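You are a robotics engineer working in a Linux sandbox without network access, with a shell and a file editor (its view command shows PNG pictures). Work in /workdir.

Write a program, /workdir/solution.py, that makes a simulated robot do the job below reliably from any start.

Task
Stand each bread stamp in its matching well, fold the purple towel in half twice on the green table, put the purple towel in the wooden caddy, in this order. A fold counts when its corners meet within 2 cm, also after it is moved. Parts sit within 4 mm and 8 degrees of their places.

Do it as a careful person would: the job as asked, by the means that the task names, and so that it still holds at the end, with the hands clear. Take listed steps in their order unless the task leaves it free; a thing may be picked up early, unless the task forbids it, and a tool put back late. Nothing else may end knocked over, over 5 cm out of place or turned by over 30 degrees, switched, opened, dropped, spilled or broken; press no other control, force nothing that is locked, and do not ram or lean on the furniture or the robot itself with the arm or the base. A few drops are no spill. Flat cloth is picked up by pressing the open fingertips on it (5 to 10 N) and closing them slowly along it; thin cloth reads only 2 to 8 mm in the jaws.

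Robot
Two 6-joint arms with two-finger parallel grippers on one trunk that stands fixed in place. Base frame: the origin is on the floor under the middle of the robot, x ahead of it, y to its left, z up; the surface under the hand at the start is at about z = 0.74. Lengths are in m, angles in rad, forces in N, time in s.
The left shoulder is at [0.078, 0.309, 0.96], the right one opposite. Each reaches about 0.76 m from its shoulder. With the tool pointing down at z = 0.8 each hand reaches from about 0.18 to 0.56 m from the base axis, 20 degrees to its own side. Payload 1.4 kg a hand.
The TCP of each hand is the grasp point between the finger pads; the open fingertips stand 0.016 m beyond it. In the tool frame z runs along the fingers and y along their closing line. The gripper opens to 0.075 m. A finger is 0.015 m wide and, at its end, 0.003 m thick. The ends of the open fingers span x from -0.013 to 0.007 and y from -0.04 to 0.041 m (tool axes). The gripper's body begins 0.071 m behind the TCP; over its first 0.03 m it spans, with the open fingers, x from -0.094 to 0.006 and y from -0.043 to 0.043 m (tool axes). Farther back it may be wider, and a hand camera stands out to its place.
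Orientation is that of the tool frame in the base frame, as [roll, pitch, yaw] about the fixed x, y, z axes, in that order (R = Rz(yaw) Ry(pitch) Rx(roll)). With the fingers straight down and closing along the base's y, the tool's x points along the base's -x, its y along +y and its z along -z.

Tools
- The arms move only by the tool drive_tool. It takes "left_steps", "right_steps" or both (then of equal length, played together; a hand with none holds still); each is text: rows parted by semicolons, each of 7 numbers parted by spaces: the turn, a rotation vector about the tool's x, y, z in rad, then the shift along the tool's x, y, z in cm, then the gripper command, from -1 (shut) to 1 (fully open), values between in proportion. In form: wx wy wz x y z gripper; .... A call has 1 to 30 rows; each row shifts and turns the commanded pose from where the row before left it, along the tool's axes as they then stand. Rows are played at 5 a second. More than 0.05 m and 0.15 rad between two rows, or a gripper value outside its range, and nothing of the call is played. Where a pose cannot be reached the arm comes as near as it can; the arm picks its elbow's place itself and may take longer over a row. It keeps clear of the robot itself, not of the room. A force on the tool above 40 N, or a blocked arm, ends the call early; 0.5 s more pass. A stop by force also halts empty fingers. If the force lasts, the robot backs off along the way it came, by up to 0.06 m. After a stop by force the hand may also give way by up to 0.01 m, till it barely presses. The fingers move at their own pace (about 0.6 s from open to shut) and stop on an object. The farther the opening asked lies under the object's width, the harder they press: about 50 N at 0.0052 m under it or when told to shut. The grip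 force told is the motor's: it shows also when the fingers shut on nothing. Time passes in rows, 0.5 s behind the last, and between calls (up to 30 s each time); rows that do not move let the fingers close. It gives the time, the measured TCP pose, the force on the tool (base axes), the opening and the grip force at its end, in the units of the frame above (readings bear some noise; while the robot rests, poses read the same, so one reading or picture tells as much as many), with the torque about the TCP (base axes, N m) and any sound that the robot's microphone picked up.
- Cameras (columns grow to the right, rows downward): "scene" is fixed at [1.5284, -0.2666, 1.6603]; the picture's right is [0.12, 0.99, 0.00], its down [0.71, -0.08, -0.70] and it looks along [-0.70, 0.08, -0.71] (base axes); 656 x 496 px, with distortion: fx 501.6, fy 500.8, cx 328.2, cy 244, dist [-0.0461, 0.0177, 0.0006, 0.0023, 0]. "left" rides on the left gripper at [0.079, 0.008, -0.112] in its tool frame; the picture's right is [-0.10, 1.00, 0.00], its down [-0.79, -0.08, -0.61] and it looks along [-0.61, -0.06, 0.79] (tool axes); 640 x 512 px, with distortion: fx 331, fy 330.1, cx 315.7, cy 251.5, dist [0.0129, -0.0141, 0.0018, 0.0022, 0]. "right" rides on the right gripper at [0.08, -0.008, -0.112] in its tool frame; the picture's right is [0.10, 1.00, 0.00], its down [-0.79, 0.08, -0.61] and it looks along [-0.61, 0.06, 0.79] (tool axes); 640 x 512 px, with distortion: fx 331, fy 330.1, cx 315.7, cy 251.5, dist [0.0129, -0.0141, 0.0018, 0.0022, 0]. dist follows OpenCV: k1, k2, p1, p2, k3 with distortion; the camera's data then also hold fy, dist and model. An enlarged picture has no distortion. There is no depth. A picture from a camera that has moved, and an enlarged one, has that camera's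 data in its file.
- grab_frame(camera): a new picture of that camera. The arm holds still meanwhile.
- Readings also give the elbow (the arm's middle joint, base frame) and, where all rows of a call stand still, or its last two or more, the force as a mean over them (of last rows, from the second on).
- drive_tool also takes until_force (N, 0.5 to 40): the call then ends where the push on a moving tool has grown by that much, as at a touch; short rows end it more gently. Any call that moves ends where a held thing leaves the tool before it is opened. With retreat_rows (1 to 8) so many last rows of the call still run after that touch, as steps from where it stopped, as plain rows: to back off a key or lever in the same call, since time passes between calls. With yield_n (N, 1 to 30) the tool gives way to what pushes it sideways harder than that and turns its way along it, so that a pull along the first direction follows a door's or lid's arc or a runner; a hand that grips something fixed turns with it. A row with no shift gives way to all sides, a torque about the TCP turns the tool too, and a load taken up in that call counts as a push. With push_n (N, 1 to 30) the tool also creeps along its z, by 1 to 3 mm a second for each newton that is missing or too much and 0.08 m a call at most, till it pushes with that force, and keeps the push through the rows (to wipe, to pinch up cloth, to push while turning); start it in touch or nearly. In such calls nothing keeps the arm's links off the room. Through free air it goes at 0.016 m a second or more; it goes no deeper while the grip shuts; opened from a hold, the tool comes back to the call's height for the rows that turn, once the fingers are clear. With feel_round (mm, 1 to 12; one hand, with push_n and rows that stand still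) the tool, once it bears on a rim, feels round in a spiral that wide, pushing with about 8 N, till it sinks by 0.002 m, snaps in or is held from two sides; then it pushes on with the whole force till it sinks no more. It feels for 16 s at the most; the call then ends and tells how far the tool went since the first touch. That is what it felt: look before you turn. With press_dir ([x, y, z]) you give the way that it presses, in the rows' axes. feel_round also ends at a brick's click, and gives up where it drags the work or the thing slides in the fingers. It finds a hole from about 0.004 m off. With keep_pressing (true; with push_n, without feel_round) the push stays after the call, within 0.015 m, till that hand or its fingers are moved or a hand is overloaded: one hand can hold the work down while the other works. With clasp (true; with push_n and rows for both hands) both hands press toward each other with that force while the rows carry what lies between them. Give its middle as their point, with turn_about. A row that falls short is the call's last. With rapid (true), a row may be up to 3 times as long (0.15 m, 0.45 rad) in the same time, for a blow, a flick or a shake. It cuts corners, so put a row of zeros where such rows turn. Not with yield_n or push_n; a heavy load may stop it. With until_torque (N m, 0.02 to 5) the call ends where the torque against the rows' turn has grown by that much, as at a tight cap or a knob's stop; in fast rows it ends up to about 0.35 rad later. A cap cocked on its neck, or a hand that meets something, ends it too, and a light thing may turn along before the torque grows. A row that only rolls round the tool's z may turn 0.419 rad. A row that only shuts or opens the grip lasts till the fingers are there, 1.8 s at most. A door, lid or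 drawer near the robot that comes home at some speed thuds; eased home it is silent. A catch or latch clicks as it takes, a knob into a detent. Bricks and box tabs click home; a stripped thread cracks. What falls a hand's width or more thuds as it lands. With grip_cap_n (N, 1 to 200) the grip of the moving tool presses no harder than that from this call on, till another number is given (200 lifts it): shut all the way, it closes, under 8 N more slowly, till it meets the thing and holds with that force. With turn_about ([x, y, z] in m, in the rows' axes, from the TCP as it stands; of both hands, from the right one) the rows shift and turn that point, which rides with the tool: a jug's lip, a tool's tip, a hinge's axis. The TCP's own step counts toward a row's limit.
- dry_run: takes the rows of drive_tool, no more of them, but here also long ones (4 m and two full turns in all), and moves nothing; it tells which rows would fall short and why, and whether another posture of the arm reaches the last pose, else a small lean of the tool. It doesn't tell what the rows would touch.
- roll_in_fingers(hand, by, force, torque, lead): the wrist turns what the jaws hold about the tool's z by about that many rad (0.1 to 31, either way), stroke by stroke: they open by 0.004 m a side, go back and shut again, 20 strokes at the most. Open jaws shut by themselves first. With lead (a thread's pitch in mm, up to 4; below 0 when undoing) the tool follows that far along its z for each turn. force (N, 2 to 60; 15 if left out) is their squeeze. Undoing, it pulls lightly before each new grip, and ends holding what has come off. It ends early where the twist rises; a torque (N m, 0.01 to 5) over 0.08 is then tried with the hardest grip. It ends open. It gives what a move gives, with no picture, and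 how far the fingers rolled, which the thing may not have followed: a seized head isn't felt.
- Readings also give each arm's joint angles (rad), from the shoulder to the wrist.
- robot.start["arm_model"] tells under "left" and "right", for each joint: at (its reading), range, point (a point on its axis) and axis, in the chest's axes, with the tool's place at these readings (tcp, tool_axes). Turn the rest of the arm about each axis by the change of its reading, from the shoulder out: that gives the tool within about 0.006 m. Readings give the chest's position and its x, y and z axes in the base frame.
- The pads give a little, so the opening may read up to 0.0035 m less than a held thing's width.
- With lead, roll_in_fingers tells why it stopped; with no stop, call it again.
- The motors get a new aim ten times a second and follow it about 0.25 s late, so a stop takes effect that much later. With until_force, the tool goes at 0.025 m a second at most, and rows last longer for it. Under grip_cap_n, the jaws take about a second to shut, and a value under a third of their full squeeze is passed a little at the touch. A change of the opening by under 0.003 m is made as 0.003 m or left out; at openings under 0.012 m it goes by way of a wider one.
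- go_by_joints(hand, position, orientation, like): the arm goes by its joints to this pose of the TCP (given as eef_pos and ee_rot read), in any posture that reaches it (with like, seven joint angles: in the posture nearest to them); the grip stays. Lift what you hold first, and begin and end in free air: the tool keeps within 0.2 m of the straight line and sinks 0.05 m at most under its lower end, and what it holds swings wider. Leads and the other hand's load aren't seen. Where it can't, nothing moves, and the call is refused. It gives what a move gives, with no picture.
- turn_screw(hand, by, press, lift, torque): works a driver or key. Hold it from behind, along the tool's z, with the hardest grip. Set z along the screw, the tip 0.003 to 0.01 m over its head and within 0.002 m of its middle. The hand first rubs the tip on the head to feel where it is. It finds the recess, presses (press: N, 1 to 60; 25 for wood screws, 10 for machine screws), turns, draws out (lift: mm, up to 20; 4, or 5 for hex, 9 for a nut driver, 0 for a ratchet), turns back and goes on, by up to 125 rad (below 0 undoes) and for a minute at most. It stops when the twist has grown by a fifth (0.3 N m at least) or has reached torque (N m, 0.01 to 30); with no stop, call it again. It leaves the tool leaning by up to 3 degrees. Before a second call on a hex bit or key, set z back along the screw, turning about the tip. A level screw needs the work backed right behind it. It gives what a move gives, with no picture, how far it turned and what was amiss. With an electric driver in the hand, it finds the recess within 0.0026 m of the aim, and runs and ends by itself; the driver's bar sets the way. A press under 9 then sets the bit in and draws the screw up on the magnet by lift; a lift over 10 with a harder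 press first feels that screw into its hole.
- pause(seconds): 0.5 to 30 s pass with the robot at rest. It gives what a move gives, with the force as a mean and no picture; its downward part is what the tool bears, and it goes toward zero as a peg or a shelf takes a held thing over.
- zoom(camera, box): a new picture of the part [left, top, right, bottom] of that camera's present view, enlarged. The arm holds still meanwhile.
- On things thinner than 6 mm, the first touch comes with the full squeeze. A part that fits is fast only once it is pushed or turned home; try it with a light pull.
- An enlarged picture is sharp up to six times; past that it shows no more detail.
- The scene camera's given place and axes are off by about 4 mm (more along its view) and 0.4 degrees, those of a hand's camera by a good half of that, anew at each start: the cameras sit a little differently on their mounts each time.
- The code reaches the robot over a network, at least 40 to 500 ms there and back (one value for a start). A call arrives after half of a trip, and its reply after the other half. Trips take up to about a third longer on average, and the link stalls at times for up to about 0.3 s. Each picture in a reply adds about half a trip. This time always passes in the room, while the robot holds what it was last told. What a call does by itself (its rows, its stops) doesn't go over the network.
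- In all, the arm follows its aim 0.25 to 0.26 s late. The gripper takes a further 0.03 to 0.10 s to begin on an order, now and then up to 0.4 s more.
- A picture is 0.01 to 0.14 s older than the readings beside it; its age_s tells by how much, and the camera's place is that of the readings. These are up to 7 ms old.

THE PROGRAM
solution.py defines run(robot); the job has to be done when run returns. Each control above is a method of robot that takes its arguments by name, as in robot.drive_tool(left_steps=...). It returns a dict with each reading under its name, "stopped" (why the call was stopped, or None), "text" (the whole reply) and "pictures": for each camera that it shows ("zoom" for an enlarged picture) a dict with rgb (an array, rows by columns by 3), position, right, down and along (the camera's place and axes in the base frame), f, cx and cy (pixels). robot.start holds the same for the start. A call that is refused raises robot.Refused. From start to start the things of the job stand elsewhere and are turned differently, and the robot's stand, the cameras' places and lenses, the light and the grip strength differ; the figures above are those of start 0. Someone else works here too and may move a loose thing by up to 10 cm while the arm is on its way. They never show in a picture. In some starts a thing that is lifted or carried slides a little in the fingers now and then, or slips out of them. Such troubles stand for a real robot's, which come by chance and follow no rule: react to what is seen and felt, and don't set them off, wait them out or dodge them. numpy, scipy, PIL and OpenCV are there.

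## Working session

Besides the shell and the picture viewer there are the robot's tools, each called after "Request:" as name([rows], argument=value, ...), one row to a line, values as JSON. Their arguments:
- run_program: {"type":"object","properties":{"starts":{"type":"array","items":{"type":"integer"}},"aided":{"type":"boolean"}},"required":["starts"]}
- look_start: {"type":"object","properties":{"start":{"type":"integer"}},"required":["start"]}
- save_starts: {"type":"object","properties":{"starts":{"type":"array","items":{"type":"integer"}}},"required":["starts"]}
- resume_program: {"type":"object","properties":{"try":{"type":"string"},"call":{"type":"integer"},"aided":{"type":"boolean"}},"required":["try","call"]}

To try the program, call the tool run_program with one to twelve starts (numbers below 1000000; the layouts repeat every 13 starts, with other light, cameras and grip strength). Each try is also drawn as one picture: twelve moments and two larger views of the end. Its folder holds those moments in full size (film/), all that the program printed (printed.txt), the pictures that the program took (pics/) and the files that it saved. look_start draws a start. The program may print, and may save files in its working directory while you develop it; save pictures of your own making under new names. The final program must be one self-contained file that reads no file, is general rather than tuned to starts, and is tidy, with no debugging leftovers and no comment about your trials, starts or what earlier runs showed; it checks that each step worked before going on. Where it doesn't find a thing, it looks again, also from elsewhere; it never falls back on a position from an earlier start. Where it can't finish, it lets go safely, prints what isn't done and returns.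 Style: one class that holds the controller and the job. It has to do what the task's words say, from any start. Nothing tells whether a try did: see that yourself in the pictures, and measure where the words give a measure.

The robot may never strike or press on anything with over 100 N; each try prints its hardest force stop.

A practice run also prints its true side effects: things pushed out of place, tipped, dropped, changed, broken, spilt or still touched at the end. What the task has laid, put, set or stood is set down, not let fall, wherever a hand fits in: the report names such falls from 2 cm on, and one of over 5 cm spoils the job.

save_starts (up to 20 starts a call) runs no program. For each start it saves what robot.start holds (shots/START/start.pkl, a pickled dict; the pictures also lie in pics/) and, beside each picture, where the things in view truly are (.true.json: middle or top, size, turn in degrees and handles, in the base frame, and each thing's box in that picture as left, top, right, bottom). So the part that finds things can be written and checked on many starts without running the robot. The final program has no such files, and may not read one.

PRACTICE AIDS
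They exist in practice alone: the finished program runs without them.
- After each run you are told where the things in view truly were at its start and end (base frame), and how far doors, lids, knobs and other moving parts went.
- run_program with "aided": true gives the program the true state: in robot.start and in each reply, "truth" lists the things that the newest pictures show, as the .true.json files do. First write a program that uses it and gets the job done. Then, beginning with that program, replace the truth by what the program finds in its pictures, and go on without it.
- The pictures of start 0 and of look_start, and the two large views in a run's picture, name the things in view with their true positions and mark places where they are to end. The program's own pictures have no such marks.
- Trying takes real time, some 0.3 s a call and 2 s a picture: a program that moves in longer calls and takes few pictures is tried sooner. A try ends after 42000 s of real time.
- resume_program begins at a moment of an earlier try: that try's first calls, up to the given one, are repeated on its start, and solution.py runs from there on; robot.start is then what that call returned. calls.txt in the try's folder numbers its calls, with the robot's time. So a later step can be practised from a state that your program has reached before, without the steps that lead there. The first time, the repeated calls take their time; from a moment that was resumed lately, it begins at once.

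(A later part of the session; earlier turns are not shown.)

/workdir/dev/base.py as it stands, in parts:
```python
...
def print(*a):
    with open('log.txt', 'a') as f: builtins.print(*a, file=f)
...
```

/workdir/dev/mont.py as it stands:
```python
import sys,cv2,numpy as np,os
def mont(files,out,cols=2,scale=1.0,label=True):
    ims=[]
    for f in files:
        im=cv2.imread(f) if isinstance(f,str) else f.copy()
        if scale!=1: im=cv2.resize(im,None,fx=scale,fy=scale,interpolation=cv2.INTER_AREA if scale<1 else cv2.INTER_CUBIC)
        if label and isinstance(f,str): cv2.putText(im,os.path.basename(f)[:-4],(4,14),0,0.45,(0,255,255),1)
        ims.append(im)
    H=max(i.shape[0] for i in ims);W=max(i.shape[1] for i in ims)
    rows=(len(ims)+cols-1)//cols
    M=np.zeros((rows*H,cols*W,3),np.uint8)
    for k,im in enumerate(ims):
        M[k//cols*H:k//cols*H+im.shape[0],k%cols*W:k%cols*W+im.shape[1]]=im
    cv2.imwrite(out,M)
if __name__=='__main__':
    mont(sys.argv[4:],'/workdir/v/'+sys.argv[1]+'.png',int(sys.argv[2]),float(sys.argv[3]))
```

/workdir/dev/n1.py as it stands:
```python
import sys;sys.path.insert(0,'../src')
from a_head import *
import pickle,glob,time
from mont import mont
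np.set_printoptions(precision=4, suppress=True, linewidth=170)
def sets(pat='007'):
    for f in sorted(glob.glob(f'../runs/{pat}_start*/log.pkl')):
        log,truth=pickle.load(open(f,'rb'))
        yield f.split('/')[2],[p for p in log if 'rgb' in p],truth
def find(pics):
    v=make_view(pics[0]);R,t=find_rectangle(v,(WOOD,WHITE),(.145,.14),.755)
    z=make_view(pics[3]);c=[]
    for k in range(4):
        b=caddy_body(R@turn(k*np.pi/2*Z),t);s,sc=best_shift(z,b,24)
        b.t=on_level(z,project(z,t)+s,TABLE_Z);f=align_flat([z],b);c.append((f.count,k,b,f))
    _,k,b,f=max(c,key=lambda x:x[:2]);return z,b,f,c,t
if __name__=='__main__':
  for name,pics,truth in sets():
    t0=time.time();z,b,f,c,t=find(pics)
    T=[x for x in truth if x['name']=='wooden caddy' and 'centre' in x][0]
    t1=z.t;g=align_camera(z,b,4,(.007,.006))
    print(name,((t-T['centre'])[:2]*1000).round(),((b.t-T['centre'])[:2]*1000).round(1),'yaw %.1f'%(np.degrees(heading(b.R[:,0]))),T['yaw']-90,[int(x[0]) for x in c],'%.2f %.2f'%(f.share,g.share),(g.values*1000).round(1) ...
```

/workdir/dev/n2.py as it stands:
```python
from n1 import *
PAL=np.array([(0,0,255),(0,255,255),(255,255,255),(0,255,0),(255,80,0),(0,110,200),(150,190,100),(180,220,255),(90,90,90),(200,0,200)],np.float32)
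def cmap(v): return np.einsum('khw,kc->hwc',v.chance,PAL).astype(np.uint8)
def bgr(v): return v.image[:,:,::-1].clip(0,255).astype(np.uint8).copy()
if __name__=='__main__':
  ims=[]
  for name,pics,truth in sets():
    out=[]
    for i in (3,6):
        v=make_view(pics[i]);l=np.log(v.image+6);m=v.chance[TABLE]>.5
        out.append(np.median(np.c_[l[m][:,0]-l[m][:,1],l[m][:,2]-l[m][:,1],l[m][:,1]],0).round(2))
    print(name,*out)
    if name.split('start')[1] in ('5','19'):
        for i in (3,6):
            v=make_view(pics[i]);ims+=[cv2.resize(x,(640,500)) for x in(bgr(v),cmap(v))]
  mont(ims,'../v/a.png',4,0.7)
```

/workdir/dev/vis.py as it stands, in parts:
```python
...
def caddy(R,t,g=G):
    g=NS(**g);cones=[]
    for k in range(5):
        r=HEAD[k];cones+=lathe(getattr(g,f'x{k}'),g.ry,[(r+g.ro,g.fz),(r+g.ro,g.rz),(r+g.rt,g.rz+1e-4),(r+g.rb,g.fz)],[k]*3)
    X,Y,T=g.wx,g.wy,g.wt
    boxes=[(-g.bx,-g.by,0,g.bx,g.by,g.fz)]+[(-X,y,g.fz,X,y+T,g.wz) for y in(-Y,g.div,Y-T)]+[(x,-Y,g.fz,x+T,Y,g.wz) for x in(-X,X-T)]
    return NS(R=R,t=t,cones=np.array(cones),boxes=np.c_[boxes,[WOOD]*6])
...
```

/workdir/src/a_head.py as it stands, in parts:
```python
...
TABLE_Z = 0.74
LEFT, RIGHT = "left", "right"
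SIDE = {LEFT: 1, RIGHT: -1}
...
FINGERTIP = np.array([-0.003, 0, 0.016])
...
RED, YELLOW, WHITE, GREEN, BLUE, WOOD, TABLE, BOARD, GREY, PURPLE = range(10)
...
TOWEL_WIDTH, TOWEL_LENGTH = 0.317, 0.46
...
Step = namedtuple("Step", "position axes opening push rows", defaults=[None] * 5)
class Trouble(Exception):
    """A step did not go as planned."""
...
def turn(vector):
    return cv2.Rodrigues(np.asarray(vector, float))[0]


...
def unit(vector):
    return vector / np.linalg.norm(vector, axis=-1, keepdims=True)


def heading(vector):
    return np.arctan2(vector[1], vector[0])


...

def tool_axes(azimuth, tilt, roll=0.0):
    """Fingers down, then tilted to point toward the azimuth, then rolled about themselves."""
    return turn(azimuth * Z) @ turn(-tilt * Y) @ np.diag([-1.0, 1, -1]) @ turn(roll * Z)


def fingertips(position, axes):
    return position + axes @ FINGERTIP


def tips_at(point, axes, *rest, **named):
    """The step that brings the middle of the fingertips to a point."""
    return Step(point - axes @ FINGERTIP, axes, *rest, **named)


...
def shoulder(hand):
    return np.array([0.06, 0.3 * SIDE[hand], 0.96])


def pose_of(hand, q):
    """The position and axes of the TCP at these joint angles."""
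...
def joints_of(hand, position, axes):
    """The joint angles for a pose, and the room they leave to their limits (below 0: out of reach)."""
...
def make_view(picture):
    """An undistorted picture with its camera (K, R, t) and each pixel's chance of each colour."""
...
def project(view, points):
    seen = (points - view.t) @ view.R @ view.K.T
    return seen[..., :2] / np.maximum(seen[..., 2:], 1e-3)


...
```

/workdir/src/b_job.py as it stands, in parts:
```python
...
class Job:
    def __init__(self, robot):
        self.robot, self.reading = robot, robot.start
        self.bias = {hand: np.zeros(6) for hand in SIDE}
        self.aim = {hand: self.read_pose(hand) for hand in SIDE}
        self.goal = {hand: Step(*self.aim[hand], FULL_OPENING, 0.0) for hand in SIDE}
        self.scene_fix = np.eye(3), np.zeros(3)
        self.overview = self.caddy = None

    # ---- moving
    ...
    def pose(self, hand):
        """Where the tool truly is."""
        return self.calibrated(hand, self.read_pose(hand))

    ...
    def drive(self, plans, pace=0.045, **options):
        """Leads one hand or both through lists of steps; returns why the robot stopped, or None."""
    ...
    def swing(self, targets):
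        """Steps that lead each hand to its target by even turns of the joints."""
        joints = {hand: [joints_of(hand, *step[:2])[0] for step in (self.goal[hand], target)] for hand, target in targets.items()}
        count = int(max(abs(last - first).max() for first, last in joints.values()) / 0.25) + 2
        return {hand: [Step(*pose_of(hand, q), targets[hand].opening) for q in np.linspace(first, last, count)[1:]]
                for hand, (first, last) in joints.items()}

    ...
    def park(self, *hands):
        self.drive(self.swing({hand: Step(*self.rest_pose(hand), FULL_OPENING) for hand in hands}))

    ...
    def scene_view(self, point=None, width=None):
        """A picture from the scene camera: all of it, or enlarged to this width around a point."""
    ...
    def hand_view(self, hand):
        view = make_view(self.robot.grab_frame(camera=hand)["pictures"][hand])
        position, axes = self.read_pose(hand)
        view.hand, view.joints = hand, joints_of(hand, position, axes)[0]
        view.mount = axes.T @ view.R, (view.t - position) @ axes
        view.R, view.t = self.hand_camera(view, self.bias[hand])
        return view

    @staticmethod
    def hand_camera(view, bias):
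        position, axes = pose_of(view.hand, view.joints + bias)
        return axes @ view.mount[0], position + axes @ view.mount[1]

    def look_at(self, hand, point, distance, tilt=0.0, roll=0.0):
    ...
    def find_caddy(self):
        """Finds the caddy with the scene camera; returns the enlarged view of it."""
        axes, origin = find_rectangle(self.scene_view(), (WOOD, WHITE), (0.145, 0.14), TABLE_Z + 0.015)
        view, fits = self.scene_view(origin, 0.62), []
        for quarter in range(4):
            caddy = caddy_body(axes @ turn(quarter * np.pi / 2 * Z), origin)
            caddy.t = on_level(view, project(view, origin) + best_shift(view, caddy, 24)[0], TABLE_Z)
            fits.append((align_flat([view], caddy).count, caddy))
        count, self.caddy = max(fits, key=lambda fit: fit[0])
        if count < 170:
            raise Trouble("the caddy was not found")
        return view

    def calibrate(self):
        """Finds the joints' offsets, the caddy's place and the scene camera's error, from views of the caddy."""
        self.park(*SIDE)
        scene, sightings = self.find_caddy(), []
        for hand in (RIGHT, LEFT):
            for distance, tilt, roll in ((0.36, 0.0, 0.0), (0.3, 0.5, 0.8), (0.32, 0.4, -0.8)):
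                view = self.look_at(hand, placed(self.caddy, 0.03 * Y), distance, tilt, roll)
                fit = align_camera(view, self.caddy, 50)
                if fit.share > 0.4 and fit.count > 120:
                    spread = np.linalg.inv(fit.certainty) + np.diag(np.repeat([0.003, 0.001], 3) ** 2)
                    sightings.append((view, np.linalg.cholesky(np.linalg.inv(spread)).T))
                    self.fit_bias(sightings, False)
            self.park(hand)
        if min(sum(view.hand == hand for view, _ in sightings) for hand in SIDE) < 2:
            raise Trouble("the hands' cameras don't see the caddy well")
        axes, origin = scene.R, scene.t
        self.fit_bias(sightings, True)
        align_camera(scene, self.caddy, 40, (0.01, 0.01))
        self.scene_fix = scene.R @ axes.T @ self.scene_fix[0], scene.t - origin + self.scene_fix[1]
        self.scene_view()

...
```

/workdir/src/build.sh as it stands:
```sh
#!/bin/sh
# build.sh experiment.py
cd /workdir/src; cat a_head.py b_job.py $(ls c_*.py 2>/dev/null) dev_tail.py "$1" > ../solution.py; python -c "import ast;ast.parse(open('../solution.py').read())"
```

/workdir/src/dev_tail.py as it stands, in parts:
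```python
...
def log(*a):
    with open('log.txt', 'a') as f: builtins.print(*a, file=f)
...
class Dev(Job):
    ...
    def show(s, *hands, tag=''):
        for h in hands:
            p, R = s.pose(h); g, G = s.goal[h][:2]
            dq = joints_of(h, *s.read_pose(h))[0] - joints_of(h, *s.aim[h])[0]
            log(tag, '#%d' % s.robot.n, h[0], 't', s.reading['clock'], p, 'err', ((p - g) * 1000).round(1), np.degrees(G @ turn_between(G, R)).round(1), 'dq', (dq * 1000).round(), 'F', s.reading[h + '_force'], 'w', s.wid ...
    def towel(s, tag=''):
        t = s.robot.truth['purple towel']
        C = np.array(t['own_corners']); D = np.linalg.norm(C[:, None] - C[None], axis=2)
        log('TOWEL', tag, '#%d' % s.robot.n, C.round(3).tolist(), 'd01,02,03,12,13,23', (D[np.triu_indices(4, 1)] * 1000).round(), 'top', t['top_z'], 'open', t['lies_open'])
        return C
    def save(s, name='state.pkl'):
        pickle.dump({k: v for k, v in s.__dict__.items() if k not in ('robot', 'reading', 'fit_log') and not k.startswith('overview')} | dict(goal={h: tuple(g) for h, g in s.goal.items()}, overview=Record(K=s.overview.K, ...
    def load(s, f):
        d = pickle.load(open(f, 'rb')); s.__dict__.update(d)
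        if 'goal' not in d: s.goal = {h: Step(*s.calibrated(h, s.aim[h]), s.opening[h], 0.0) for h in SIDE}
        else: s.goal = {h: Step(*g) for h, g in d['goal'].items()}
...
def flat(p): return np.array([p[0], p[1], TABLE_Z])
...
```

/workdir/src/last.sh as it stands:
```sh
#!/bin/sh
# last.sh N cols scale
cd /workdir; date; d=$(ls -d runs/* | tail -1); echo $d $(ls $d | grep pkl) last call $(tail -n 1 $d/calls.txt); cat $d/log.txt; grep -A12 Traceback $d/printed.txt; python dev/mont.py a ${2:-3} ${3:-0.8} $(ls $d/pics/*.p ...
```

View /workdir/v/a.png

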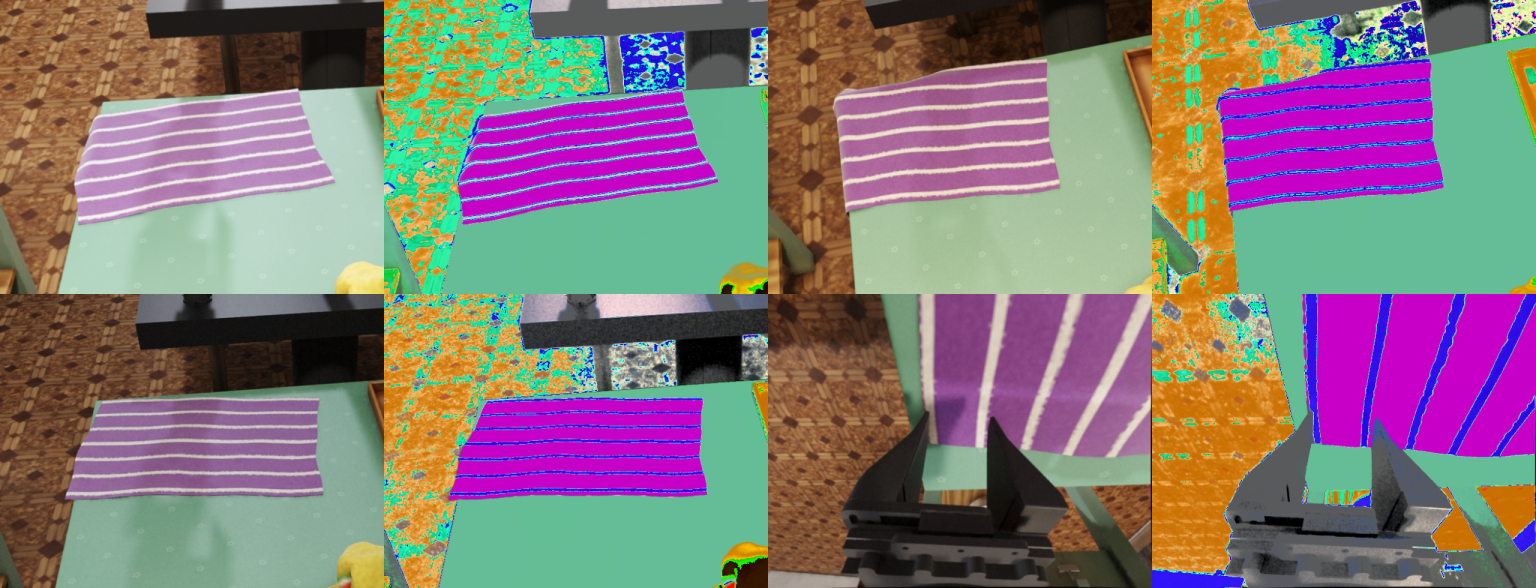

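```bash
cd /workdir/dev; cat > f4.py <<'EOF'
from n2 import *
import json
for s in range(13):
    T=json.load(open(glob.glob(f'../shots/{s}/pics/*scene*.true.json')[0]))
    T=T if isinstance(T,list) else T['things']
    c=[t for t in T if t['name']=='wooden caddy' and 'centre' in t][0]['centre'];C=np.array([t for t in T if 'towel' in t['name']][0]['own_corners'])
    D=np.linalg.norm(C[:,None]-C[None],axis=2)
    print(s,c[:2],C[:,:2].round(3).tolist(),((C[:,2]-.741)*1000).round(),(D[np.triu_indices(4,1)]*1000).round(),'yaw %.0f'%np.degrees(heading(C[0]-C[1])))
for h,ys in((LEFT,(0.03,-0.03,-0.07,-0.1,-0.13,-0.16)),(RIGHT,(0,-0.1,-0.2,-0.3,-.4,-.5,-.55))):
  for y in ys:
    out=[]
    for lean in (0,.2,.4,.6):
        sg=np.sign(y-shoulder(h)[1]) or 1
        for az in (1,-1):
            R=turn(sg*lean*X)@tool_axes(az*np.pi/2,0)
            xs=[x for x in np.arange(.2,.7,.005) if joints_of(h,np.array([x,y,.745])-R@FINGERTIP,R)[1]>0.06]
            out.append('%.2f-%.2f'%(xs[0],xs[-1]) if xs else '    -    ')
    print(h,y,*out)
EOF
python f4.py
```

```text
0 [0.476, 0.097] [[0.664, -0.215], [0.353, -0.155], [0.262, -0.606], [0.573, -0.655]] [  0.   1.   0. -26.] [317. 561. 450. 460. 547. 316.] yaw -11
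1 [0.47, 0.19] [[0.595, -0.039], [0.278, -0.057], [0.301, -0.518], [0.618, -0.5]] [0. 1. 0. 0.] [318. 562. 462. 462. 558. 318.] yaw 3
2 [0.47, 0.19] [[0.596, -0.141], [0.281, -0.103], [0.254, -0.528], [0.537, -0.535]] [  0.   1. -51. -66.] [317. 519. 404. 429. 507. 283.] yaw -7
3 [0.52, 0.24] [[0.656, -0.088], [0.342, -0.045], [0.288, -0.501], [0.589, -0.495]] [  0.   1. -28. -62.] [317. 554. 417. 460. 517. 303.] yaw -8
4 [0.47, 0.19] [[0.643, -0.087], [0.329, -0.055], [0.278, -0.513], [0.593, -0.546]] [ 0.  1.  0. -1.] [316. 561. 462. 461. 557. 317.] yaw -6
5 [0.52, 0.24] [[0.678, -0.043], [0.361, -0.037], [0.35, -0.497], [0.667, -0.501]] [  0.   1.  -7. -11.] [317. 560. 458. 460. 556. 317.] yaw -1
6 [0.47, 0.14] [[0.679, -0.186], [0.371, -0.11], [0.259, -0.558], [0.566, -0.596]] [  0.   1.   0. -48.] [317. 561. 428. 462. 526. 313.] yaw -14
7 [0.471, 0.199] [[0.546, -0.075], [0.242, -0.151], [0.344, -0.547], [0.651, -0.525]] [  0. -15. -62.   0.] [314. 517. 462. 412. 554. 314.] yaw 14
8 [0.47, 0.19] [[0.599, -0.099], [0.282, -0.105], [0.288, -0.546], [0.603, -0.549]] [  0.   1. -30. -24.] [317. 545. 451. 442. 548. 315.] yaw 1
9 [0.52, 0.19] [[0.709, -0.145], [0.397, -0.094], [0.321, -0.546], [0.633, -0.539]] [  0.   1. -11. -66.] [316. 558. 407. 459. 508. 317.] yaw -9
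10 [0.52, 0.19] [[0.63, -0.064], [0.316, -0.112], [0.384, -0.554], [0.697, -0.521]] [  0.   1. -28.   0.] [318. 549. 462. 448. 559. 316.] yaw 9
11 [0.52, 0.19] [[0.659, -0.096], [0.343, -0.072], [0.307, -0.532], [0.622, -0.553]] [  0.   1.   0. -11.] [317. 560. 459. 461. 556. 316.] yaw -4
12 [0.47, 0.14] [[0.58, -0.149], [0.269, -0.211], [0.357, -0.593], [0.666, -0.597]] [  0.   1. -78. -13.] [317. 503. 456. 400. 554. 316.] yaw 11
left 0.03     -     0.20-0.49 0.51-0.56 0.20-0.52 0.46-0.57 0.20-0.55 0.43-0.59 0.20-0.57
left -0.03     -     0.20-0.44     -     0.20-0.48     -     0.20-0.52     -     0.20-0.55
left -0.07     -     0.20-0.39     -     0.20-0.45     -     0.20-0.49     -     0.20-0.53
left -0.1     -     0.20-0.35     -     0.20-0.42     -     0.20-0.47     -     0.20-0.51
left -0.13     -     0.20-0.30     -     0.20-0.38     -     0.20-0.44     -     0.20-0.49
left -0.16     -     0.20-0.23     -     0.20-0.34     -     0.20-0.41     -     0.20-0.46
right 0 0.20-0.46     -     0.20-0.50     -     0.20-0.53 0.53-0.57 0.20-0.56 0.51-0.58
right -0.1 0.20-0.53 0.42-0.56 0.20-0.55 0.35-0.58 0.20-0.57 0.29-0.59 0.20-0.59 0.24-0.59
right -0.2 0.20-0.57 0.20-0.59 0.20-0.58 0.20-0.59 0.20-0.59 0.20-0.59 0.20-0.59 0.20-0.59
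right -0.3 0.20-0.59 0.20-0.59 0.20-0.59 0.20-0.58 0.20-0.59 0.20-0.57 0.25-0.58 0.20-0.56
right -0.4 0.20-0.59 0.20-0.57 0.20-0.59 0.20-0.58 0.20-0.59 0.20-0.59 0.20-0.59 0.20-0.59
right -0.5 0.42-0.56 0.20-0.53 0.35-0.58 0.20-0.55 0.29-0.59 0.20-0.57 0.24-0.59 0.20-0.59
right -0.55 0.53-0.55 0.20-0.50 0.46-0.57 0.20-0.53 0.41-0.58 0.20-0.56 0.37-0.59 0.20-0.57
```

```bash
cd /workdir/src; python - <<'EOF'
import re
a=open('a_head.py').read()
a+='''

def mount_error(views):
    """How far a hand's camera sits from its told place, going by the open fingertips in its pictures."""
    finger = np.min([view.chance[GREY] + 1 - np.clip((view.image.max(2) - 8) / 20, 0, 1) for view in views], 0) > 0.5
    camera = Record(K=views[0].K, R=views[0].mount[0], t=views[0].mount[1])
    tips, seen = np.array([[0.003, side * 0.039, 0.016] for side in (1, -1)]), []
    for column, row in project(camera, tips).astype(int) - 20:
        rows, columns = np.nonzero(largest_patch(finger[row:row + 40, column:column + 40]))
        if len(rows) < 30 or rows.min() == 0:
            return np.zeros(3)
        seen.append([column + columns[rows < rows.min() + 3].mean(), row + rows.min() - 0.5])
    return least_squares(lambda shift: np.r_[(project(camera, tips - shift) - seen).ravel(), shift / 0.004], np.zeros(3), x_scale=0.01).x


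def largest_patch(mask):
    count, labels, stats, _ = cv2.connectedComponentsWithStats(mask.astype(np.uint8))
    return labels == 1 + stats[1:, cv2.CC_STAT_AREA].argmax() if count > 1 else mask


def table_grid(middle, half, cell, height=0.002):
    """Points in rows along y and columns along x around a point of the table."""
    xs, ys = (at + cell * np.arange(-round(reach / cell), round(reach / cell) + 1) for at, reach in zip(middle, half))
    return np.stack(np.meshgrid(xs, ys, [TABLE_Z + height], indexing="ij"), -1)[:, :, 0]


def from_above(view, grid):
    """The chances of the towel's ground, of its stripes and of the table at the points of a grid."""
    pixels = project(view, grid).astype(np.float32)
    layers = view.chance[PURPLE], view.chance[WHITE] + view.chance[BOARD], view.chance[TABLE]
    return np.stack([cv2.remap(layer.astype(np.float32), pixels, None, cv2.INTER_LINEAR) for layer in layers], -1)


def towel_points(view, middle, height=0.002):
    """The points of a 1 mm grid around a place at which the view shows the towel."""
    grid = table_grid(middle, (0.35, 0.4), 0.001, height)
    seen = from_above(view, grid)
    purple = cv2.morphologyEx(np.uint8(seen[..., 0] > 0.5), cv2.MORPH_OPEN, np.ones((3, 3))) * (grid[..., 0] > 0.2)
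    near = cv2.dilate(purple, cv2.getStructuringElement(cv2.MORPH_ELLIPSE, (29, 29)))
    cloth = near * (seen[..., 0] + seen[..., 1] > 0.5)
    return grid[largest_patch(cv2.morphologyEx(cv2.morphologyEx(cloth, cv2.MORPH_CLOSE, np.ones((5, 5))), cv2.MORPH_OPEN, np.ones((3, 3))))]


def corner_of(points, way):
    """The corner of a patch of points that lies farthest along a diagonal way."""
    reach = points @ unit(way)
    return flat(points[reach > reach.max() - 0.003].mean(0) + 0.003 * unit(way))


def cloth_shift(close_view, view, point):
    """How far the cloth around a point lies, in a close view, from where another view has it."""
    close, wide = from_above(close_view, table_grid(point, (0.08, 0.08), 0.001)), from_above(view, table_grid(point, (0.1, 0.1), 0.001))
    close, wide = (cv2.GaussianBlur(seen, (0, 0), 1.5) for seen in (close, wide))
    both = cv2.matchTemplate(wide.sum(2), close.sum(2), cv2.TM_CCORR)
    score = cv2.matchTemplate(wide, close, cv2.TM_CCORR) / np.maximum(both, 500)
    shifts = table_grid(np.zeros(2), (0.02, 0.02), 0.001)[..., :2]
    best = np.unravel_index((score - 15 * (shifts ** 2).sum(2)).argmax(), score.shape)
    return np.append(-shifts[best], 0), score[best]
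'''
a=a.replace('''def tool_axes(''','''def flat(point):
    return np.array([point[0], point[1], TABLE_Z])


def tool_axes(''')
open('a_head.py','w').write(a)
EOF
cd ../dev; cat > f5.py <<'EOF'
from n2 import *
ims=[]
Rm=np.array([[-0.0981,0.9952,0.0005],[-0.7884,-0.0774,-0.6104],[-0.6073,-0.0604,0.7921]]).T
for name,pics,truth in sets():
    vs=[make_view(p) for p in pics[6:9]]
    for v in vs: v.mount=Rm,np.array([0.0793,0.0077,-0.1114])
    z,b,f,c,t=find(pics)
    T=[x for x in truth if x['name']=='wooden caddy' and 'centre' in x][0];off=b.t-flat(T['centre'])
    C=np.array([x for x in truth if 'towel' in x['name']][0]['own_corners'])
    v=make_view(pics[5]);t0=time.time();P=towel_points(v,C.mean(0));ex=unit(flat(C[0])-flat(C[1]));ey=np.cross(Z,ex)
    K=np.array([corner_of(P,s*ex+u*ey) for s,u in((1,1),(-1,1),(-1,-1),(1,-1))])
    print(name,(mount_error(vs)*1000).round(1),[('-' if c[2]<.739 else ((k-c-off)[:2]*1000).round().tolist()) for k,c in zip(K,C)],'%.2f'%(time.time()-t0))
for s in range(4):
  st=pickle.load(open(f'../shots/{s}/start.pkl','rb'));h=LEFT
  p=st['pictures'][h];R=Rotation.from_euler('xyz',st[h+'_ee_rot']).as_matrix();print((np.array(p['position'])-st[h+'_eef_pos'])@R,p['f'],p['cx'],p['cy'])
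EOF
python f5.py
```

```text
007_start0 [-0.8 -0.5  0.2] [[-0.0, 2.0], [1.0, 1.0], [1.0, 2.0], '-'] 0.09
007_start10 [-2.9  0.2 -1.1] [[1.0, -5.0], [-3.0, 1.0], '-', [3.0, -21.0]] 0.08
007_start11 [-1.8 -3.3  1.9] [[0.0, 3.0], [2.0, 1.0], [0.0, -6.0], '-'] 0.07
007_start12 [-4.2 -2.6  3.3] [[-1.0, 1.0], [-4.0, 7.0], '-', '-'] 0.08
007_start19 [-3.5 -0.8  2.8] [[1.0, -1.0], [4.0, 1.0], [5.0, 1.0], '-'] 0.08
007_start2 [-4.2 -0.   4.1] [[-2.0, -2.0], [-3.0, -2.0], '-', '-'] 0.09
007_start3 [-4.3 -0.4  2.4] [[-0.0, 6.0], [1.0, 3.0], '-', '-'] 0.08
007_start4 [-4.3  0.9  1.7] [[3.0, -2.0], [0.0, -3.0], [-3.0, -3.0], [7.0, -2.0]] 0.08
007_start5 [0.2 0.2 0.6] [[2.0, 1.0], [5.0, 1.0], '-', '-'] 0.09
007_start6 [-2.3 -0.7  1.1] [[3.0, -3.0], [-2.0, -3.0], [-5.0, -7.0], '-'] 0.09
007_start7 [-4.4  2.   4.6] [[-1.0, -5.0], '-', '-', [-1.0, -7.0]] 0.08
007_start8 [-4.1 -1.3  6.3] [[3.0, -2.0], [4.0, -2.0], '-', '-'] 0.09
[ 0.0793  0.0077 -0.1114] 331.0 315.7 251.5
[ 0.0797  0.0079 -0.1115] 331.0 315.7 251.5
[ 0.0796  0.0077 -0.1115] 331.0 315.7 251.5
[ 0.0793  0.0077 -0.1116] 331.0 315.7 251.5
```

```bash
cd /workdir/src; python - <<'EOF'
a=open('a_head.py').read()
i=a.index('def mount_error'); k=a.index('def largest_patch')
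a=a[:i]+'''def mount_error(views):
    """How far a hand's camera sits beside its told place, going by the open fingertips in its pictures."""
    finger = np.min([view.chance[GREY] + 1 - np.clip((view.image.max(2) - 8) / 20, 0, 1) for view in views], 0) > 0.5
    camera = Record(K=views[0].K, R=views[0].mount[0], t=views[0].mount[1])
    expected, seen = project(camera, np.array([[0.004, side * 0.04, 0.016] for side in (1, -1)])), []
    for column, row in expected.astype(int) - 20:
        rows, columns = np.nonzero(largest_patch(finger[row:row + 40, column:column + 40]))
        if len(rows) < 30 or rows.min() == 0:
            return np.zeros(3)
        seen.append([column + columns[rows < rows.min() + 3].mean(), row + rows.min() - 0.5])
    return camera.R[:, :2] @ (expected - seen).mean(0) * np.linalg.norm(camera.t - FINGERTIP) / camera.K[0, 0]


'''+a[k:]
open('a_head.py','w').write(a)
b=open('b_job.py').read()
b=b.replace('''        self.overview = self.caddy = None
''','''        self.mount_fix = {hand: np.zeros(3) for hand in SIDE}
        self.overview = self.caddy = self.table_corner = None
''')
b=b.replace('''        view.R, view.t = self.hand_camera(view, self.bias[hand])
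        return view

    @staticmethod
    def hand_camera(view, bias):
        position, axes = pose_of(view.hand, view.joints + bias)
        return axes @ view.mount[0], position + axes @ view.mount[1]
''','''        view.R, view.t = self.hand_camera(view, self.bias[hand])
        return view

    def hand_camera(self, view, bias):
        position, axes = pose_of(view.hand, view.joints + bias)
        return axes @ view.mount[0], position + axes @ (view.mount[1] + self.mount_fix[view.hand])
''')
b=b.replace('''        axes, origin = scene.R, scene.t
        self.fit_bias(sightings, True)''','''        self.mount_fix = {hand: mount_error([view for view, _ in sightings if view.hand == hand]) for hand in SIDE}
        axes, origin = scene.R, scene.t
        self.fit_bias(sightings, True)''')
b=b.replace('''        self.scene_view()

    def fit_bias''','''        self.table_corner = near_right_corner(self.scene_view(), self.caddy.t)

    def fit_bias''')
open('b_job.py','w').write(b)
a=open('a_head.py').read()
a=a.replace('''def towel_points(''','''def near_right_corner(view, point):
    """The corner of the table that is nearest to the robot and on its right."""
    grid = table_grid(point, (0.4, 0.9), 0.002, 0)
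    seen = from_above(view, grid)
    top = largest_patch(cv2.morphologyEx(np.uint8(seen[..., 2] > 0.5), cv2.MORPH_OPEN, np.ones((3, 3))))
    near, right = grid[top.argmax(0)[top.any(0)], 0, 0], grid[0, top.argmax(1)[top.any(1)], 1]
    return flat(np.array([np.percentile(near, 12), np.percentile(right, 20)]) - 0.002)


def towel_points(''')
open('a_head.py','w').write(a)
EOF
cd ../dev; cat > f5.py <<'EOF'
from n2 import *
ims=[]
Rm=np.array([[-0.0981,0.9952,0.0005],[-0.7884,-0.0774,-0.6104],[-0.6073,-0.0604,0.7921]]).T
for name,pics,truth in sets():
    vs=[make_view(p) for p in pics[6:9]]
    for v in vs: v.mount=Rm,np.array([0.0793,0.0077,-0.1114])
    z,b,f,c,t=find(pics)
    print(name,(mount_error(vs)*1000).round(1),near_right_corner(make_view(pics[0]),b.t)-b.t,[ (x['top'],x['size']) for x in truth if x['name']=='green table'],b.t)
EOF
python f5.py
```

```text
007_start0 [ 0.3 -0.5  0.2] [-0.206 -0.724  0.   ] [([0.67, -0.03, 0.74], [1.18, 0.78])] [0.4842 0.0898 0.74  ]
007_start10 [-1.8  0.2 -1.4] [-0.204 -0.73   0.   ] [([0.72, 0.07, 0.74], [1.18, 0.78])] [0.5198 0.2092 0.74  ]
007_start11 [ 0.4 -3.3  0. ] [-0.202 -0.716  0.   ] [([0.72, 0.07, 0.74], [1.18, 0.78])] [0.5279 0.1865 0.74  ]
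007_start12 [-0.8 -2.5 -0.8] [-0.204 -0.722  0.   ] [([0.67, 0.02, 0.74], [1.18, 0.78])] [0.4793 0.1329 0.74  ]
007_start19 [-0.6 -0.7 -0.5] [-0.194 -0.726  0.   ] [([0.67, 0.02, 0.74], [1.18, 0.78])] [0.4878 0.1415 0.74  ]
007_start2 [-0.5  0.3 -0.4] [-0.204 -0.726  0.   ] [([0.67, 0.07, 0.74], [1.18, 0.78])] [0.4715 0.1829 0.74  ]
007_start3 [-1.4 -0.2 -1.1] [-0.202 -0.712  0.   ] [([0.72, 0.12, 0.74], [1.18, 0.78])] [0.5278 0.2118 0.74  ]
007_start4 [-1.7  1.2 -1.2] [-0.206 -0.722  0.   ] [([0.67, 0.07, 0.74], [1.18, 0.78])] [0.4653 0.197  0.74  ]
007_start5 [1.1 0.2 0.9] [-0.204  -0.8228  0.    ] [([0.72, 0.12, 0.74], [1.18, 0.78])] [0.5271 0.2559 0.74  ]
007_start6 [-0.5 -0.6 -0.4] [-0.206 -0.726  0.   ] [([0.67, 0.02, 0.74], [1.18, 0.78])] [0.4479 0.144  0.74  ]
007_start7 [-0.6  2.4 -0.3] [-0.208 -0.738  0.   ] [([0.67, 0.07, 0.74], [1.18, 0.78])] [0.4654 0.2105 0.74  ]
007_start8 [ 0.5 -1.1  0.3] [-0.204 -0.722 -0.   ] [([0.67, 0.07, 0.74], [1.18, 0.78])] [0.4704 0.1989 0.74  ]
```

```bash
cd /workdir/src; python - <<'EOF'
a=open('a_head.py').read()
a=a.replace('''    top = largest_patch(cv2.morphologyEx(np.uint8(seen[..., 2] > 0.5), cv2.MORPH_OPEN, np.ones((3, 3))))
''','''    top = largest_patch(cv2.morphologyEx(np.uint8(seen[..., 0] + seen[..., 2] > 0.5), cv2.MORPH_CLOSE, np.ones((9, 1))))
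''')
a=a.replace("flat(np.array([np.percentile(near, 12), np.percentile(right, 20)]) - 0.002)","flat([np.percentile(near, 30), np.median(right)])")
open('a_head.py','w').write(a)
EOF
cd ../dev; python f5.py | cut -c1-70
cat > ../src/c_towel.py <<'EOF'

    # ---- handling cloth

    def tip(self, hand):
        return fingertips(*self.pose(hand))

    def cloth_axes(self, hand, points, across, least=0.0):
        """The most upright tool whose jaws close level along a direction and that reaches all the points."""
        choices = []
        for sign, tilt in product((1, -1), np.arange(-0.6, 0.61, 0.05)):
            axes = tool_axes(heading(sign * across) - np.pi / 2, tilt)
            room = min(self.room(hand, *tips_at(point, axes)[:2]) for point in points)
            choices.append((abs(tilt - least) + 20 * max(0, 0.08 - room) + 0.05 * abs(joints_of(hand, points[0], axes)[0][5]), room, axes))
        _, room, axes = min(choices, key=lambda choice: choice[0])
        return axes if room > 0.02 else None

    def find_towel(self):
        """The flat towel's middle and the direction of its short sides, from its far edge."""
        middle = self.table_corner + [0.2, 0.28, 0]
        view = self.scene_view(middle, 0.75)
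        points = towel_points(view, middle)
        if len(points) < 0.5 * TOWEL_WIDTH * TOWEL_LENGTH * 1e6:
            raise Trouble("the towel is not seen lying open")
        far_left, far_right = corner_of(points, X + Y), corner_of(points, X - Y)
        along = unit(far_left - far_right)
        across = np.cross(along, Z)
        whole = np.linalg.norm(far_left - far_right) > TOWEL_LENGTH - 0.015
        far = (far_left + far_right) / 2 if whole else far_left - TOWEL_LENGTH / 2 * along
        return Record(view=view, middle=far - TOWEL_WIDTH / 2 * across, across=across, along=along, whole=whole, points=points)

    def drag_towel(self, towel, shift):
        """Slides the towel, with the right hand's open fingers pressed on the side that leads."""
        spots = [towel.middle + (TOWEL_LENGTH / 2 - 0.05) * np.sign(shift @ towel.along) * towel.along + part * towel.across
                 for part in np.arange(-0.11, 0.111, 0.01)]
        for spot in sorted(spots, key=lambda spot: -unit(spot - towel.middle) @ shift):
            axes = self.cloth_axes(RIGHT, [spot + 0.03 * Z, spot + shift + 0.03 * Z], towel.along)
            if min(spot[0], spot[0] + shift[0]) > self.table_corner[0] + 0.035 and axes is not None:
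                break
        else:
            raise Trouble("the towel can't be slid within reach")
        self.drive(self.swing({RIGHT: tips_at(spot + 0.04 * Z, axes, 0.05)}))
        self.drive({RIGHT: [tips_at(spot + 0.005 * Z, axes), tips_at(spot - 0.002 * Z, axes, push=5, rows=2),
                            tips_at(spot + shift - 0.002 * Z, axes), Step(rows=1), Step(push=0), tips_at(spot + shift + 0.04 * Z, axes)]}, pace=0.03)

    def pinch(self, spots, axes, gap, inward=None):
        """Presses the open fingertips on the cloth and closes them along it; inward keeps the finger on that side still."""
        def closed(hand, opening, **more):
            slide = inward[hand] * (gap - opening) / 2 if inward else 0
            return tips_at(spots[hand] - 0.002 * Z + slide, axes[hand], opening, **more)

        self.drive({hand: [tips_at(spots[hand] + 0.006 * Z, axes[hand], gap), closed(hand, gap, push=8, rows=3),
                           closed(hand, 0.012, rows=6), closed(hand, 0.0), Step(rows=2)] for hand in spots})
        for _ in range(3):
            weak = [hand for hand in spots if self.reading[hand + "_grip_force"] < 15]
            if weak:
                self.drive({hand: [Step(opening=0.008), Step(opening=0.0), Step(rows=2)] for hand in weak})
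EOF
cat > ../src/e9.py <<'EOF'
def run(robot):
    j = Dev(robot); t0 = time.time(); j.calibrate(); log('mount', j.mount_fix, 'corner', j.table_corner, j.caddy.t)
    j.off = j.caddy.t - flat(j.robot.truth['wooden caddy']['centre']); j.save()
    near = j.table_corner[0]; reach = TOWEL_LENGTH / 2 - 0.055
    for k in range(3):
        T = j.find_towel(); C = j.towel('seen') + j.off; log('middle', T.middle, flat(C.mean(0)), heading(T.across), T.whole)
        goal = flat([near + 0.075 + reach * abs(T.along[0]), j.caddy.t[1] - 0.165 - TOWEL_LENGTH / 2 * T.along[1] - TOWEL_WIDTH / 2 * abs(T.across[1])])
        M = {h: T.middle + SIDE[h] * reach * T.along for h in SIDE}
        A = {h: j.cloth_axes(h, [M[h] + 0.03 * Z], T.across) for h in SIDE}
        if T.whole and A[LEFT] is not None and A[RIGHT] is not None and A[LEFT][2, 2] < -0.86: break
        shift = goal - T.middle; shift[0] = max(shift[0], -0.07); log('drag', shift)
        j.drag_towel(T, shift); j.park(RIGHT)
    log([A[h][:, 2] for h in SIDE])
    j.drive(j.swing({h: tips_at(M[h] + 0.03 * Z, A[h], 0.04) for h in SIDE}))
    for h in SIDE:
        s, q = cloth_shift(j.hand_view(h), T.view, M[h]); log(h, 'shift', s, q); M[h] = M[h] + s
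    j.M, j.A, j.T = M, A, Record(middle=T.middle, across=T.across, along=T.along); j.save()
    j.pinch(M, A, 0.04); j.show(*SIDE, tag='pinched')
    j.drive({h: [tips_at(M[h] + 0.02 * Z, A[h], push=0, rows=3)] for h in SIDE})
    ym = j.caddy.t[1] - 0.41
    def at(h, x, z): return flat([x, ym + SIDE[h] * reach]) + z * Z
    R = {h: turn(-heading(T.across) * Z) @ A[h] for h in SIDE}
    def go(P, **kw):
        log(j.drive({h: [tips_at(at(h, *p), R[h]) for p in P] for h in SIDE}, **kw)); j.show(*SIDE)
    go([(T.middle[0] - 0.06, 0.13), (near - 0.03, 0.17)], pace=0.03); j.z([0.3, ym, 0.83], 0.6, 'hang'); j.R = R; j.save()
    go([(near - 0.03, 0.05)], pace=0.03); j.z([0.3, ym, 0.76], 0.6, 'low')
    go([(near + 0.10, 0.035), (near + 0.17, 0.015)], pace=0.02); j.z([0.35, ym, 0.74], 0.6, 'laid'); j.save()
    j.drive({h: [tips_at(at(h, near + 0.185, 0.012), R[h], 0.03, rows=2), tips_at(at(h, near + 0.2, 0.015), R[h]), tips_at(at(h, near + 0.18, 0.06), R[h])] for h in SIDE})
    j.park(*SIDE); j.z([0.38, ym, 0.74], 0.55, 'folded'); j.save(); log('real', time.time() - t0)
EOF
cd ../src; sed -i 's/^def flat(p).*$//; /^    def cloth_axes/,/return p + R @ FINGERTIP/d; /^def _pinch/,/^Dev.pinch/d' dev_tail.py; ./build.sh e9.py
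```

```text
007_start0 [ 0.3 -0.5  0.2] [-0.204 -0.722  0.   ] [([0.67, -0.03, 0.7
007_start10 [-1.8  0.2 -1.4] [-0.202 -0.728  0.   ] [([0.72, 0.07, 0.7
007_start11 [ 0.4 -3.3  0. ] [-0.2   -0.718  0.   ] [([0.72, 0.07, 0.7
007_start12 [-0.8 -2.5 -0.8] [-0.202 -0.728  0.   ] [([0.67, 0.02, 0.7
007_start19 [-0.6 -0.7 -0.5] [-0.192 -0.722  0.   ] [([0.67, 0.02, 0.7
007_start2 [-0.5  0.3 -0.4] [-0.204 -0.724  0.   ] [([0.67, 0.07, 0.74
007_start3 [-1.4 -0.2 -1.1] [-0.2   -0.712  0.   ] [([0.72, 0.12, 0.74
007_start4 [-1.7  1.2 -1.2] [-0.2   -0.722  0.   ] [([0.67, 0.07, 0.74
007_start5 [1.1 0.2 0.9] [-0.196 -0.72   0.   ] [([0.72, 0.12, 0.74], 
007_start6 [-0.5 -0.6 -0.4] [-0.204 -0.724  0.   ] [([0.67, 0.02, 0.74
007_start7 [-0.6  2.4 -0.3] [-0.206 -0.738  0.   ] [([0.67, 0.07, 0.74
007_start8 [ 0.5 -1.1  0.3] [-0.2   -0.722 -0.   ] [([0.67, 0.07, 0.74
```

Request:
run_program(starts=[4], aided=true)

```text
start 4: the program crashed; ended at 78 s after 35 calls; force stops 0; side effects: bc towel is still touched; picture: runs/018_start4/film.png
truly, at the start (base frame, m): wooden caddy middle [0.47, 0.19, 0.755], turned 90.0 degrees; smallest bread stamp middle [0.479, 0.393, 0.796], turned 92.0 degrees; small bread stamp middle [0.612, 0.427, 0.796], turned 101.0 degrees; medium bread stamp middle [0.342, 0.416, 0.796], turned -164.0 degrees; large bread stamp middle [0.418, 0.391, 0.796], turned 92.0 degrees; largest bread stamp middle [0.546, 0.395, 0.796], turned 92.0 degrees; purple towel middle [0.457, -0.304, 0.741], its own corners [[0.643, -0.087, 0.741], [0.329, -0.055, 0.742], [0.278, -0.513, 0.741], [0.593, -0.546, 0.74]], 100% lying open; green table top [0.67, 0.07, 0.74], turned 90.0 degrees; wooden caddy top [0.47, 0.154, 0.748], turned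 90.0 degrees; stamp board middle [0.482, 0.393, 0.745], turned 92.0 degrees
truly, at the end (base frame, m): wooden caddy middle [0.47, 0.19, 0.755], turned 90.0 degrees; smallest bread stamp middle [0.479, 0.393, 0.796], turned 92.0 degrees; small bread stamp middle [0.612, 0.427, 0.796], turned 101.0 degrees; medium bread stamp middle [0.342, 0.416, 0.796], turned -164.0 degrees; large bread stamp middle [0.418, 0.391, 0.796], turned 92.0 degrees; largest bread stamp middle [0.546, 0.395, 0.796], turned 92.0 degrees; purple towel middle [0.393, -0.228, 0.745], its own corners [[0.326, 0.009, 0.741], [0.319, 0.001, 0.743], [0.324, -0.455, 0.743], [0.322, -0.451, 0.741]], 48% lying open; green table top [0.67, 0.07, 0.74], turned 90.0 degrees; wooden caddy top [0.47, 0.154, 0.748], turned 90.0 degrees; stamp board middle [0.482, 0.393, 0.745], turned 92.0 degrees
Traceback (most recent call last):
  File "solution.py", line 774, in run
    j.drive({h: [tips_at(at(h, near + 0.185, 0.012), R[h], 0.03, rows=2), tips_at(at(h, near + 0.2, 0.015), R[h]), tips_at(at(h, near + 0.18, 0.06), R[h])] for h in SIDE})
    ~~~~~~~^^^^^^^^^^^^^^^^^^^^^^^^^^^^^^^^^^^^^^^^^^^^^^^^^^^^^^^^^^^^^^^^^^^^^^^^^^^^^^^^^^^^^^^^^^^^^^^^^^^^^^^^^^^^^^^^^^^^^^^^^^^^^^^^^^^^^^^^^^^^^^^^^^^^^^^^^^^^^^^^
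  File "solution.py", line 507, in drive
    raise Trouble(f"the {hand} hand can't reach that far")
<run_path>.Trouble: the left hand can't reach that far
```

```bash
cd /workdir/src; ./last.sh 6 3 0.7
```

```text
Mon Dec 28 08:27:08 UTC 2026
runs/018_start4 018_state.pkl 026_state.pkl 031_state.pkl 035_state.pkl last call 35 77.4 s zoom
mount {'left': array([-0.0016,  0.0009, -0.0011]), 'right': array([-0.0005, -0.0002, -0.0004])} corner [ 0.2824 -0.5285  0.74  ] [0.4764 0.1875 0.74  ]
TOWEL seen #19 [[0.643, -0.087, 0.741], [0.329, -0.055, 0.742], [0.278, -0.513, 0.741], [0.593, -0.546, 0.74]] d01,02,03,12,13,23 [316. 561. 462. 461. 557. 317.] top 0.742 open 1.0
middle [ 0.4772 -0.3034  0.74  ] [ 0.4671 -0.3028  0.74  ] -0.08765388124871071 True
drag [-0.07    0.0829  0.    ]
TOWEL seen #23 [[0.581, 0.0, 0.741], [0.265, 0.025, 0.742], [0.251, -0.433, 0.701], [0.54, -0.459, 0.741]] d01,02,03,12,13,23 [317. 546. 461. 460. 557. 293.] top 0.745 open 1.0
middle [ 0.4166 -0.221   0.74  ] [ 0.4156 -0.2193  0.74  ] -0.06866276214455044 True
[array([-0.0068, -0.0996, -0.995 ]), array([-0., -0., -1.])]
left shift [-0.011 -0.003  0.   ] 0.9330642
right shift [-0.018  0.004  0.   ] 0.895628
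pinched #28 l t 68.9 [ 0.4199 -0.0439  0.7574] err [2.  0.9 3.8] [ 0.3 -0.4  0.1] dq [ -1. -49. -36.  21.  22.  -1.] F [0.7, -0.1, 9.3] w 0.0019 44.5
pinched #28 r t 68.9 [ 0.3833 -0.3879  0.7522] err [-3.5  0.7 -1.8] [-0.2  0.8  0.2] dq [  2. -29. -13.  15. -23.  -1.] F [-0.8, 0.5, 6.7] w 0.0022 29.5
None
 #30 l t 72.5 [ 0.2537 -0.0471  0.922 ] err [ 1.3 -4.2 -3.6] [-0.9  0.2 -0.3] dq [ -2.   6.   3. -21. -10.  -6.] F [4.6, -6.4, 0.1] w 0.0019 45.0
 #30 r t 72.5 [ 0.2545 -0.3939  0.9261] err [2.1 0.6 0.1] [0.3 0.  0.2] dq [ 5.  9. -7.  2. -3.  3.] F [3.4, -0.6, 0.7] w 0.0022 29.4
TOWEL hang #31 [[0.268, 0.003, 0.761], [0.256, -0.006, 0.754], [0.242, -0.454, 0.773], [0.256, -0.449, 0.768]] d01,02,03,12,13,23 [ 17. 458. 452. 449. 443.  16.] top 0.928 open 0.08
None
 #32 l t 74.2 [ 0.2536 -0.0484  0.8073] err [ 1.2 -5.5  1.7] [-1.2  0.1 -0.1] dq [ -1.   0. -10.  -8. -11.  -2.] F [-0.7, -2.0, 1.2] w 0.0019 45.2
 #32 r t 74.2 [ 0.2519 -0.3927  0.8065] err [-0.4  1.8  0.5] [ 0.4 -0.1  0.1] dq [ 1. -3.  2.  3. -6. -0.] F [-1.7, -0.1, 1.4] w 0.0022 29.2
TOWEL low #33 [[0.26, 0.006, 0.647], [0.248, -0.007, 0.641], [0.247, -0.454, 0.653], [0.254, -0.449, 0.649]] d01,02,03,12,13,23 [ 19. 460. 455. 447. 442.   9.] top 0.809 open 0.09
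None
 #34 l t 77.3 [ 0.45   -0.0424  0.7704] err [-2.3  0.5 -0.2] [ 0.6 -0.2  0. ] dq [  5. -29.  61. -29.  10.   5.] F [-0.3, -1.2, -1.3] w 0.0019 45.4
 #34 r t 77.3 [ 0.4527 -0.3931  0.7739] err [0.4 1.4 2.9] [ 0.2 -0.2  0.2] dq [ 2. -8.  2.  3. -4. -1.] F [-4.6, 2.2, 1.2] w 0.0022 29.1
TOWEL laid #35 [[0.326, 0.009, 0.741], [0.319, 0.001, 0.743], [0.324, -0.455, 0.743], [0.322, -0.451, 0.741]] d01,02,03,12,13,23 [ 11. 464. 460. 456. 452.   5.] top 0.778 open 0.48
Traceback (most recent call last):
  File "solution.py", line 774, in run
    j.drive({h: [tips_at(at(h, near + 0.185, 0.012), R[h], 0.03, rows=2), tips_at(at(h, near + 0.2, 0.015), R[h]), tips_at(at(h, near + 0.18, 0.06), R[h])] for h in SIDE})
    ~~~~~~~^^^^^^^^^^^^^^^^^^^^^^^^^^^^^^^^^^^^^^^^^^^^^^^^^^^^^^^^^^^^^^^^^^^^^^^^^^^^^^^^^^^^^^^^^^^^^^^^^^^^^^^^^^^^^^^^^^^^^^^^^^^^^^^^^^^^^^^^^^^^^^^^^^^^^^^^^^^^^^^^
  File "solution.py", line 507, in drive
    raise Trouble(f"the {hand} hand can't reach that far")
<run_path>.Trouble: the left hand can't reach that far
```

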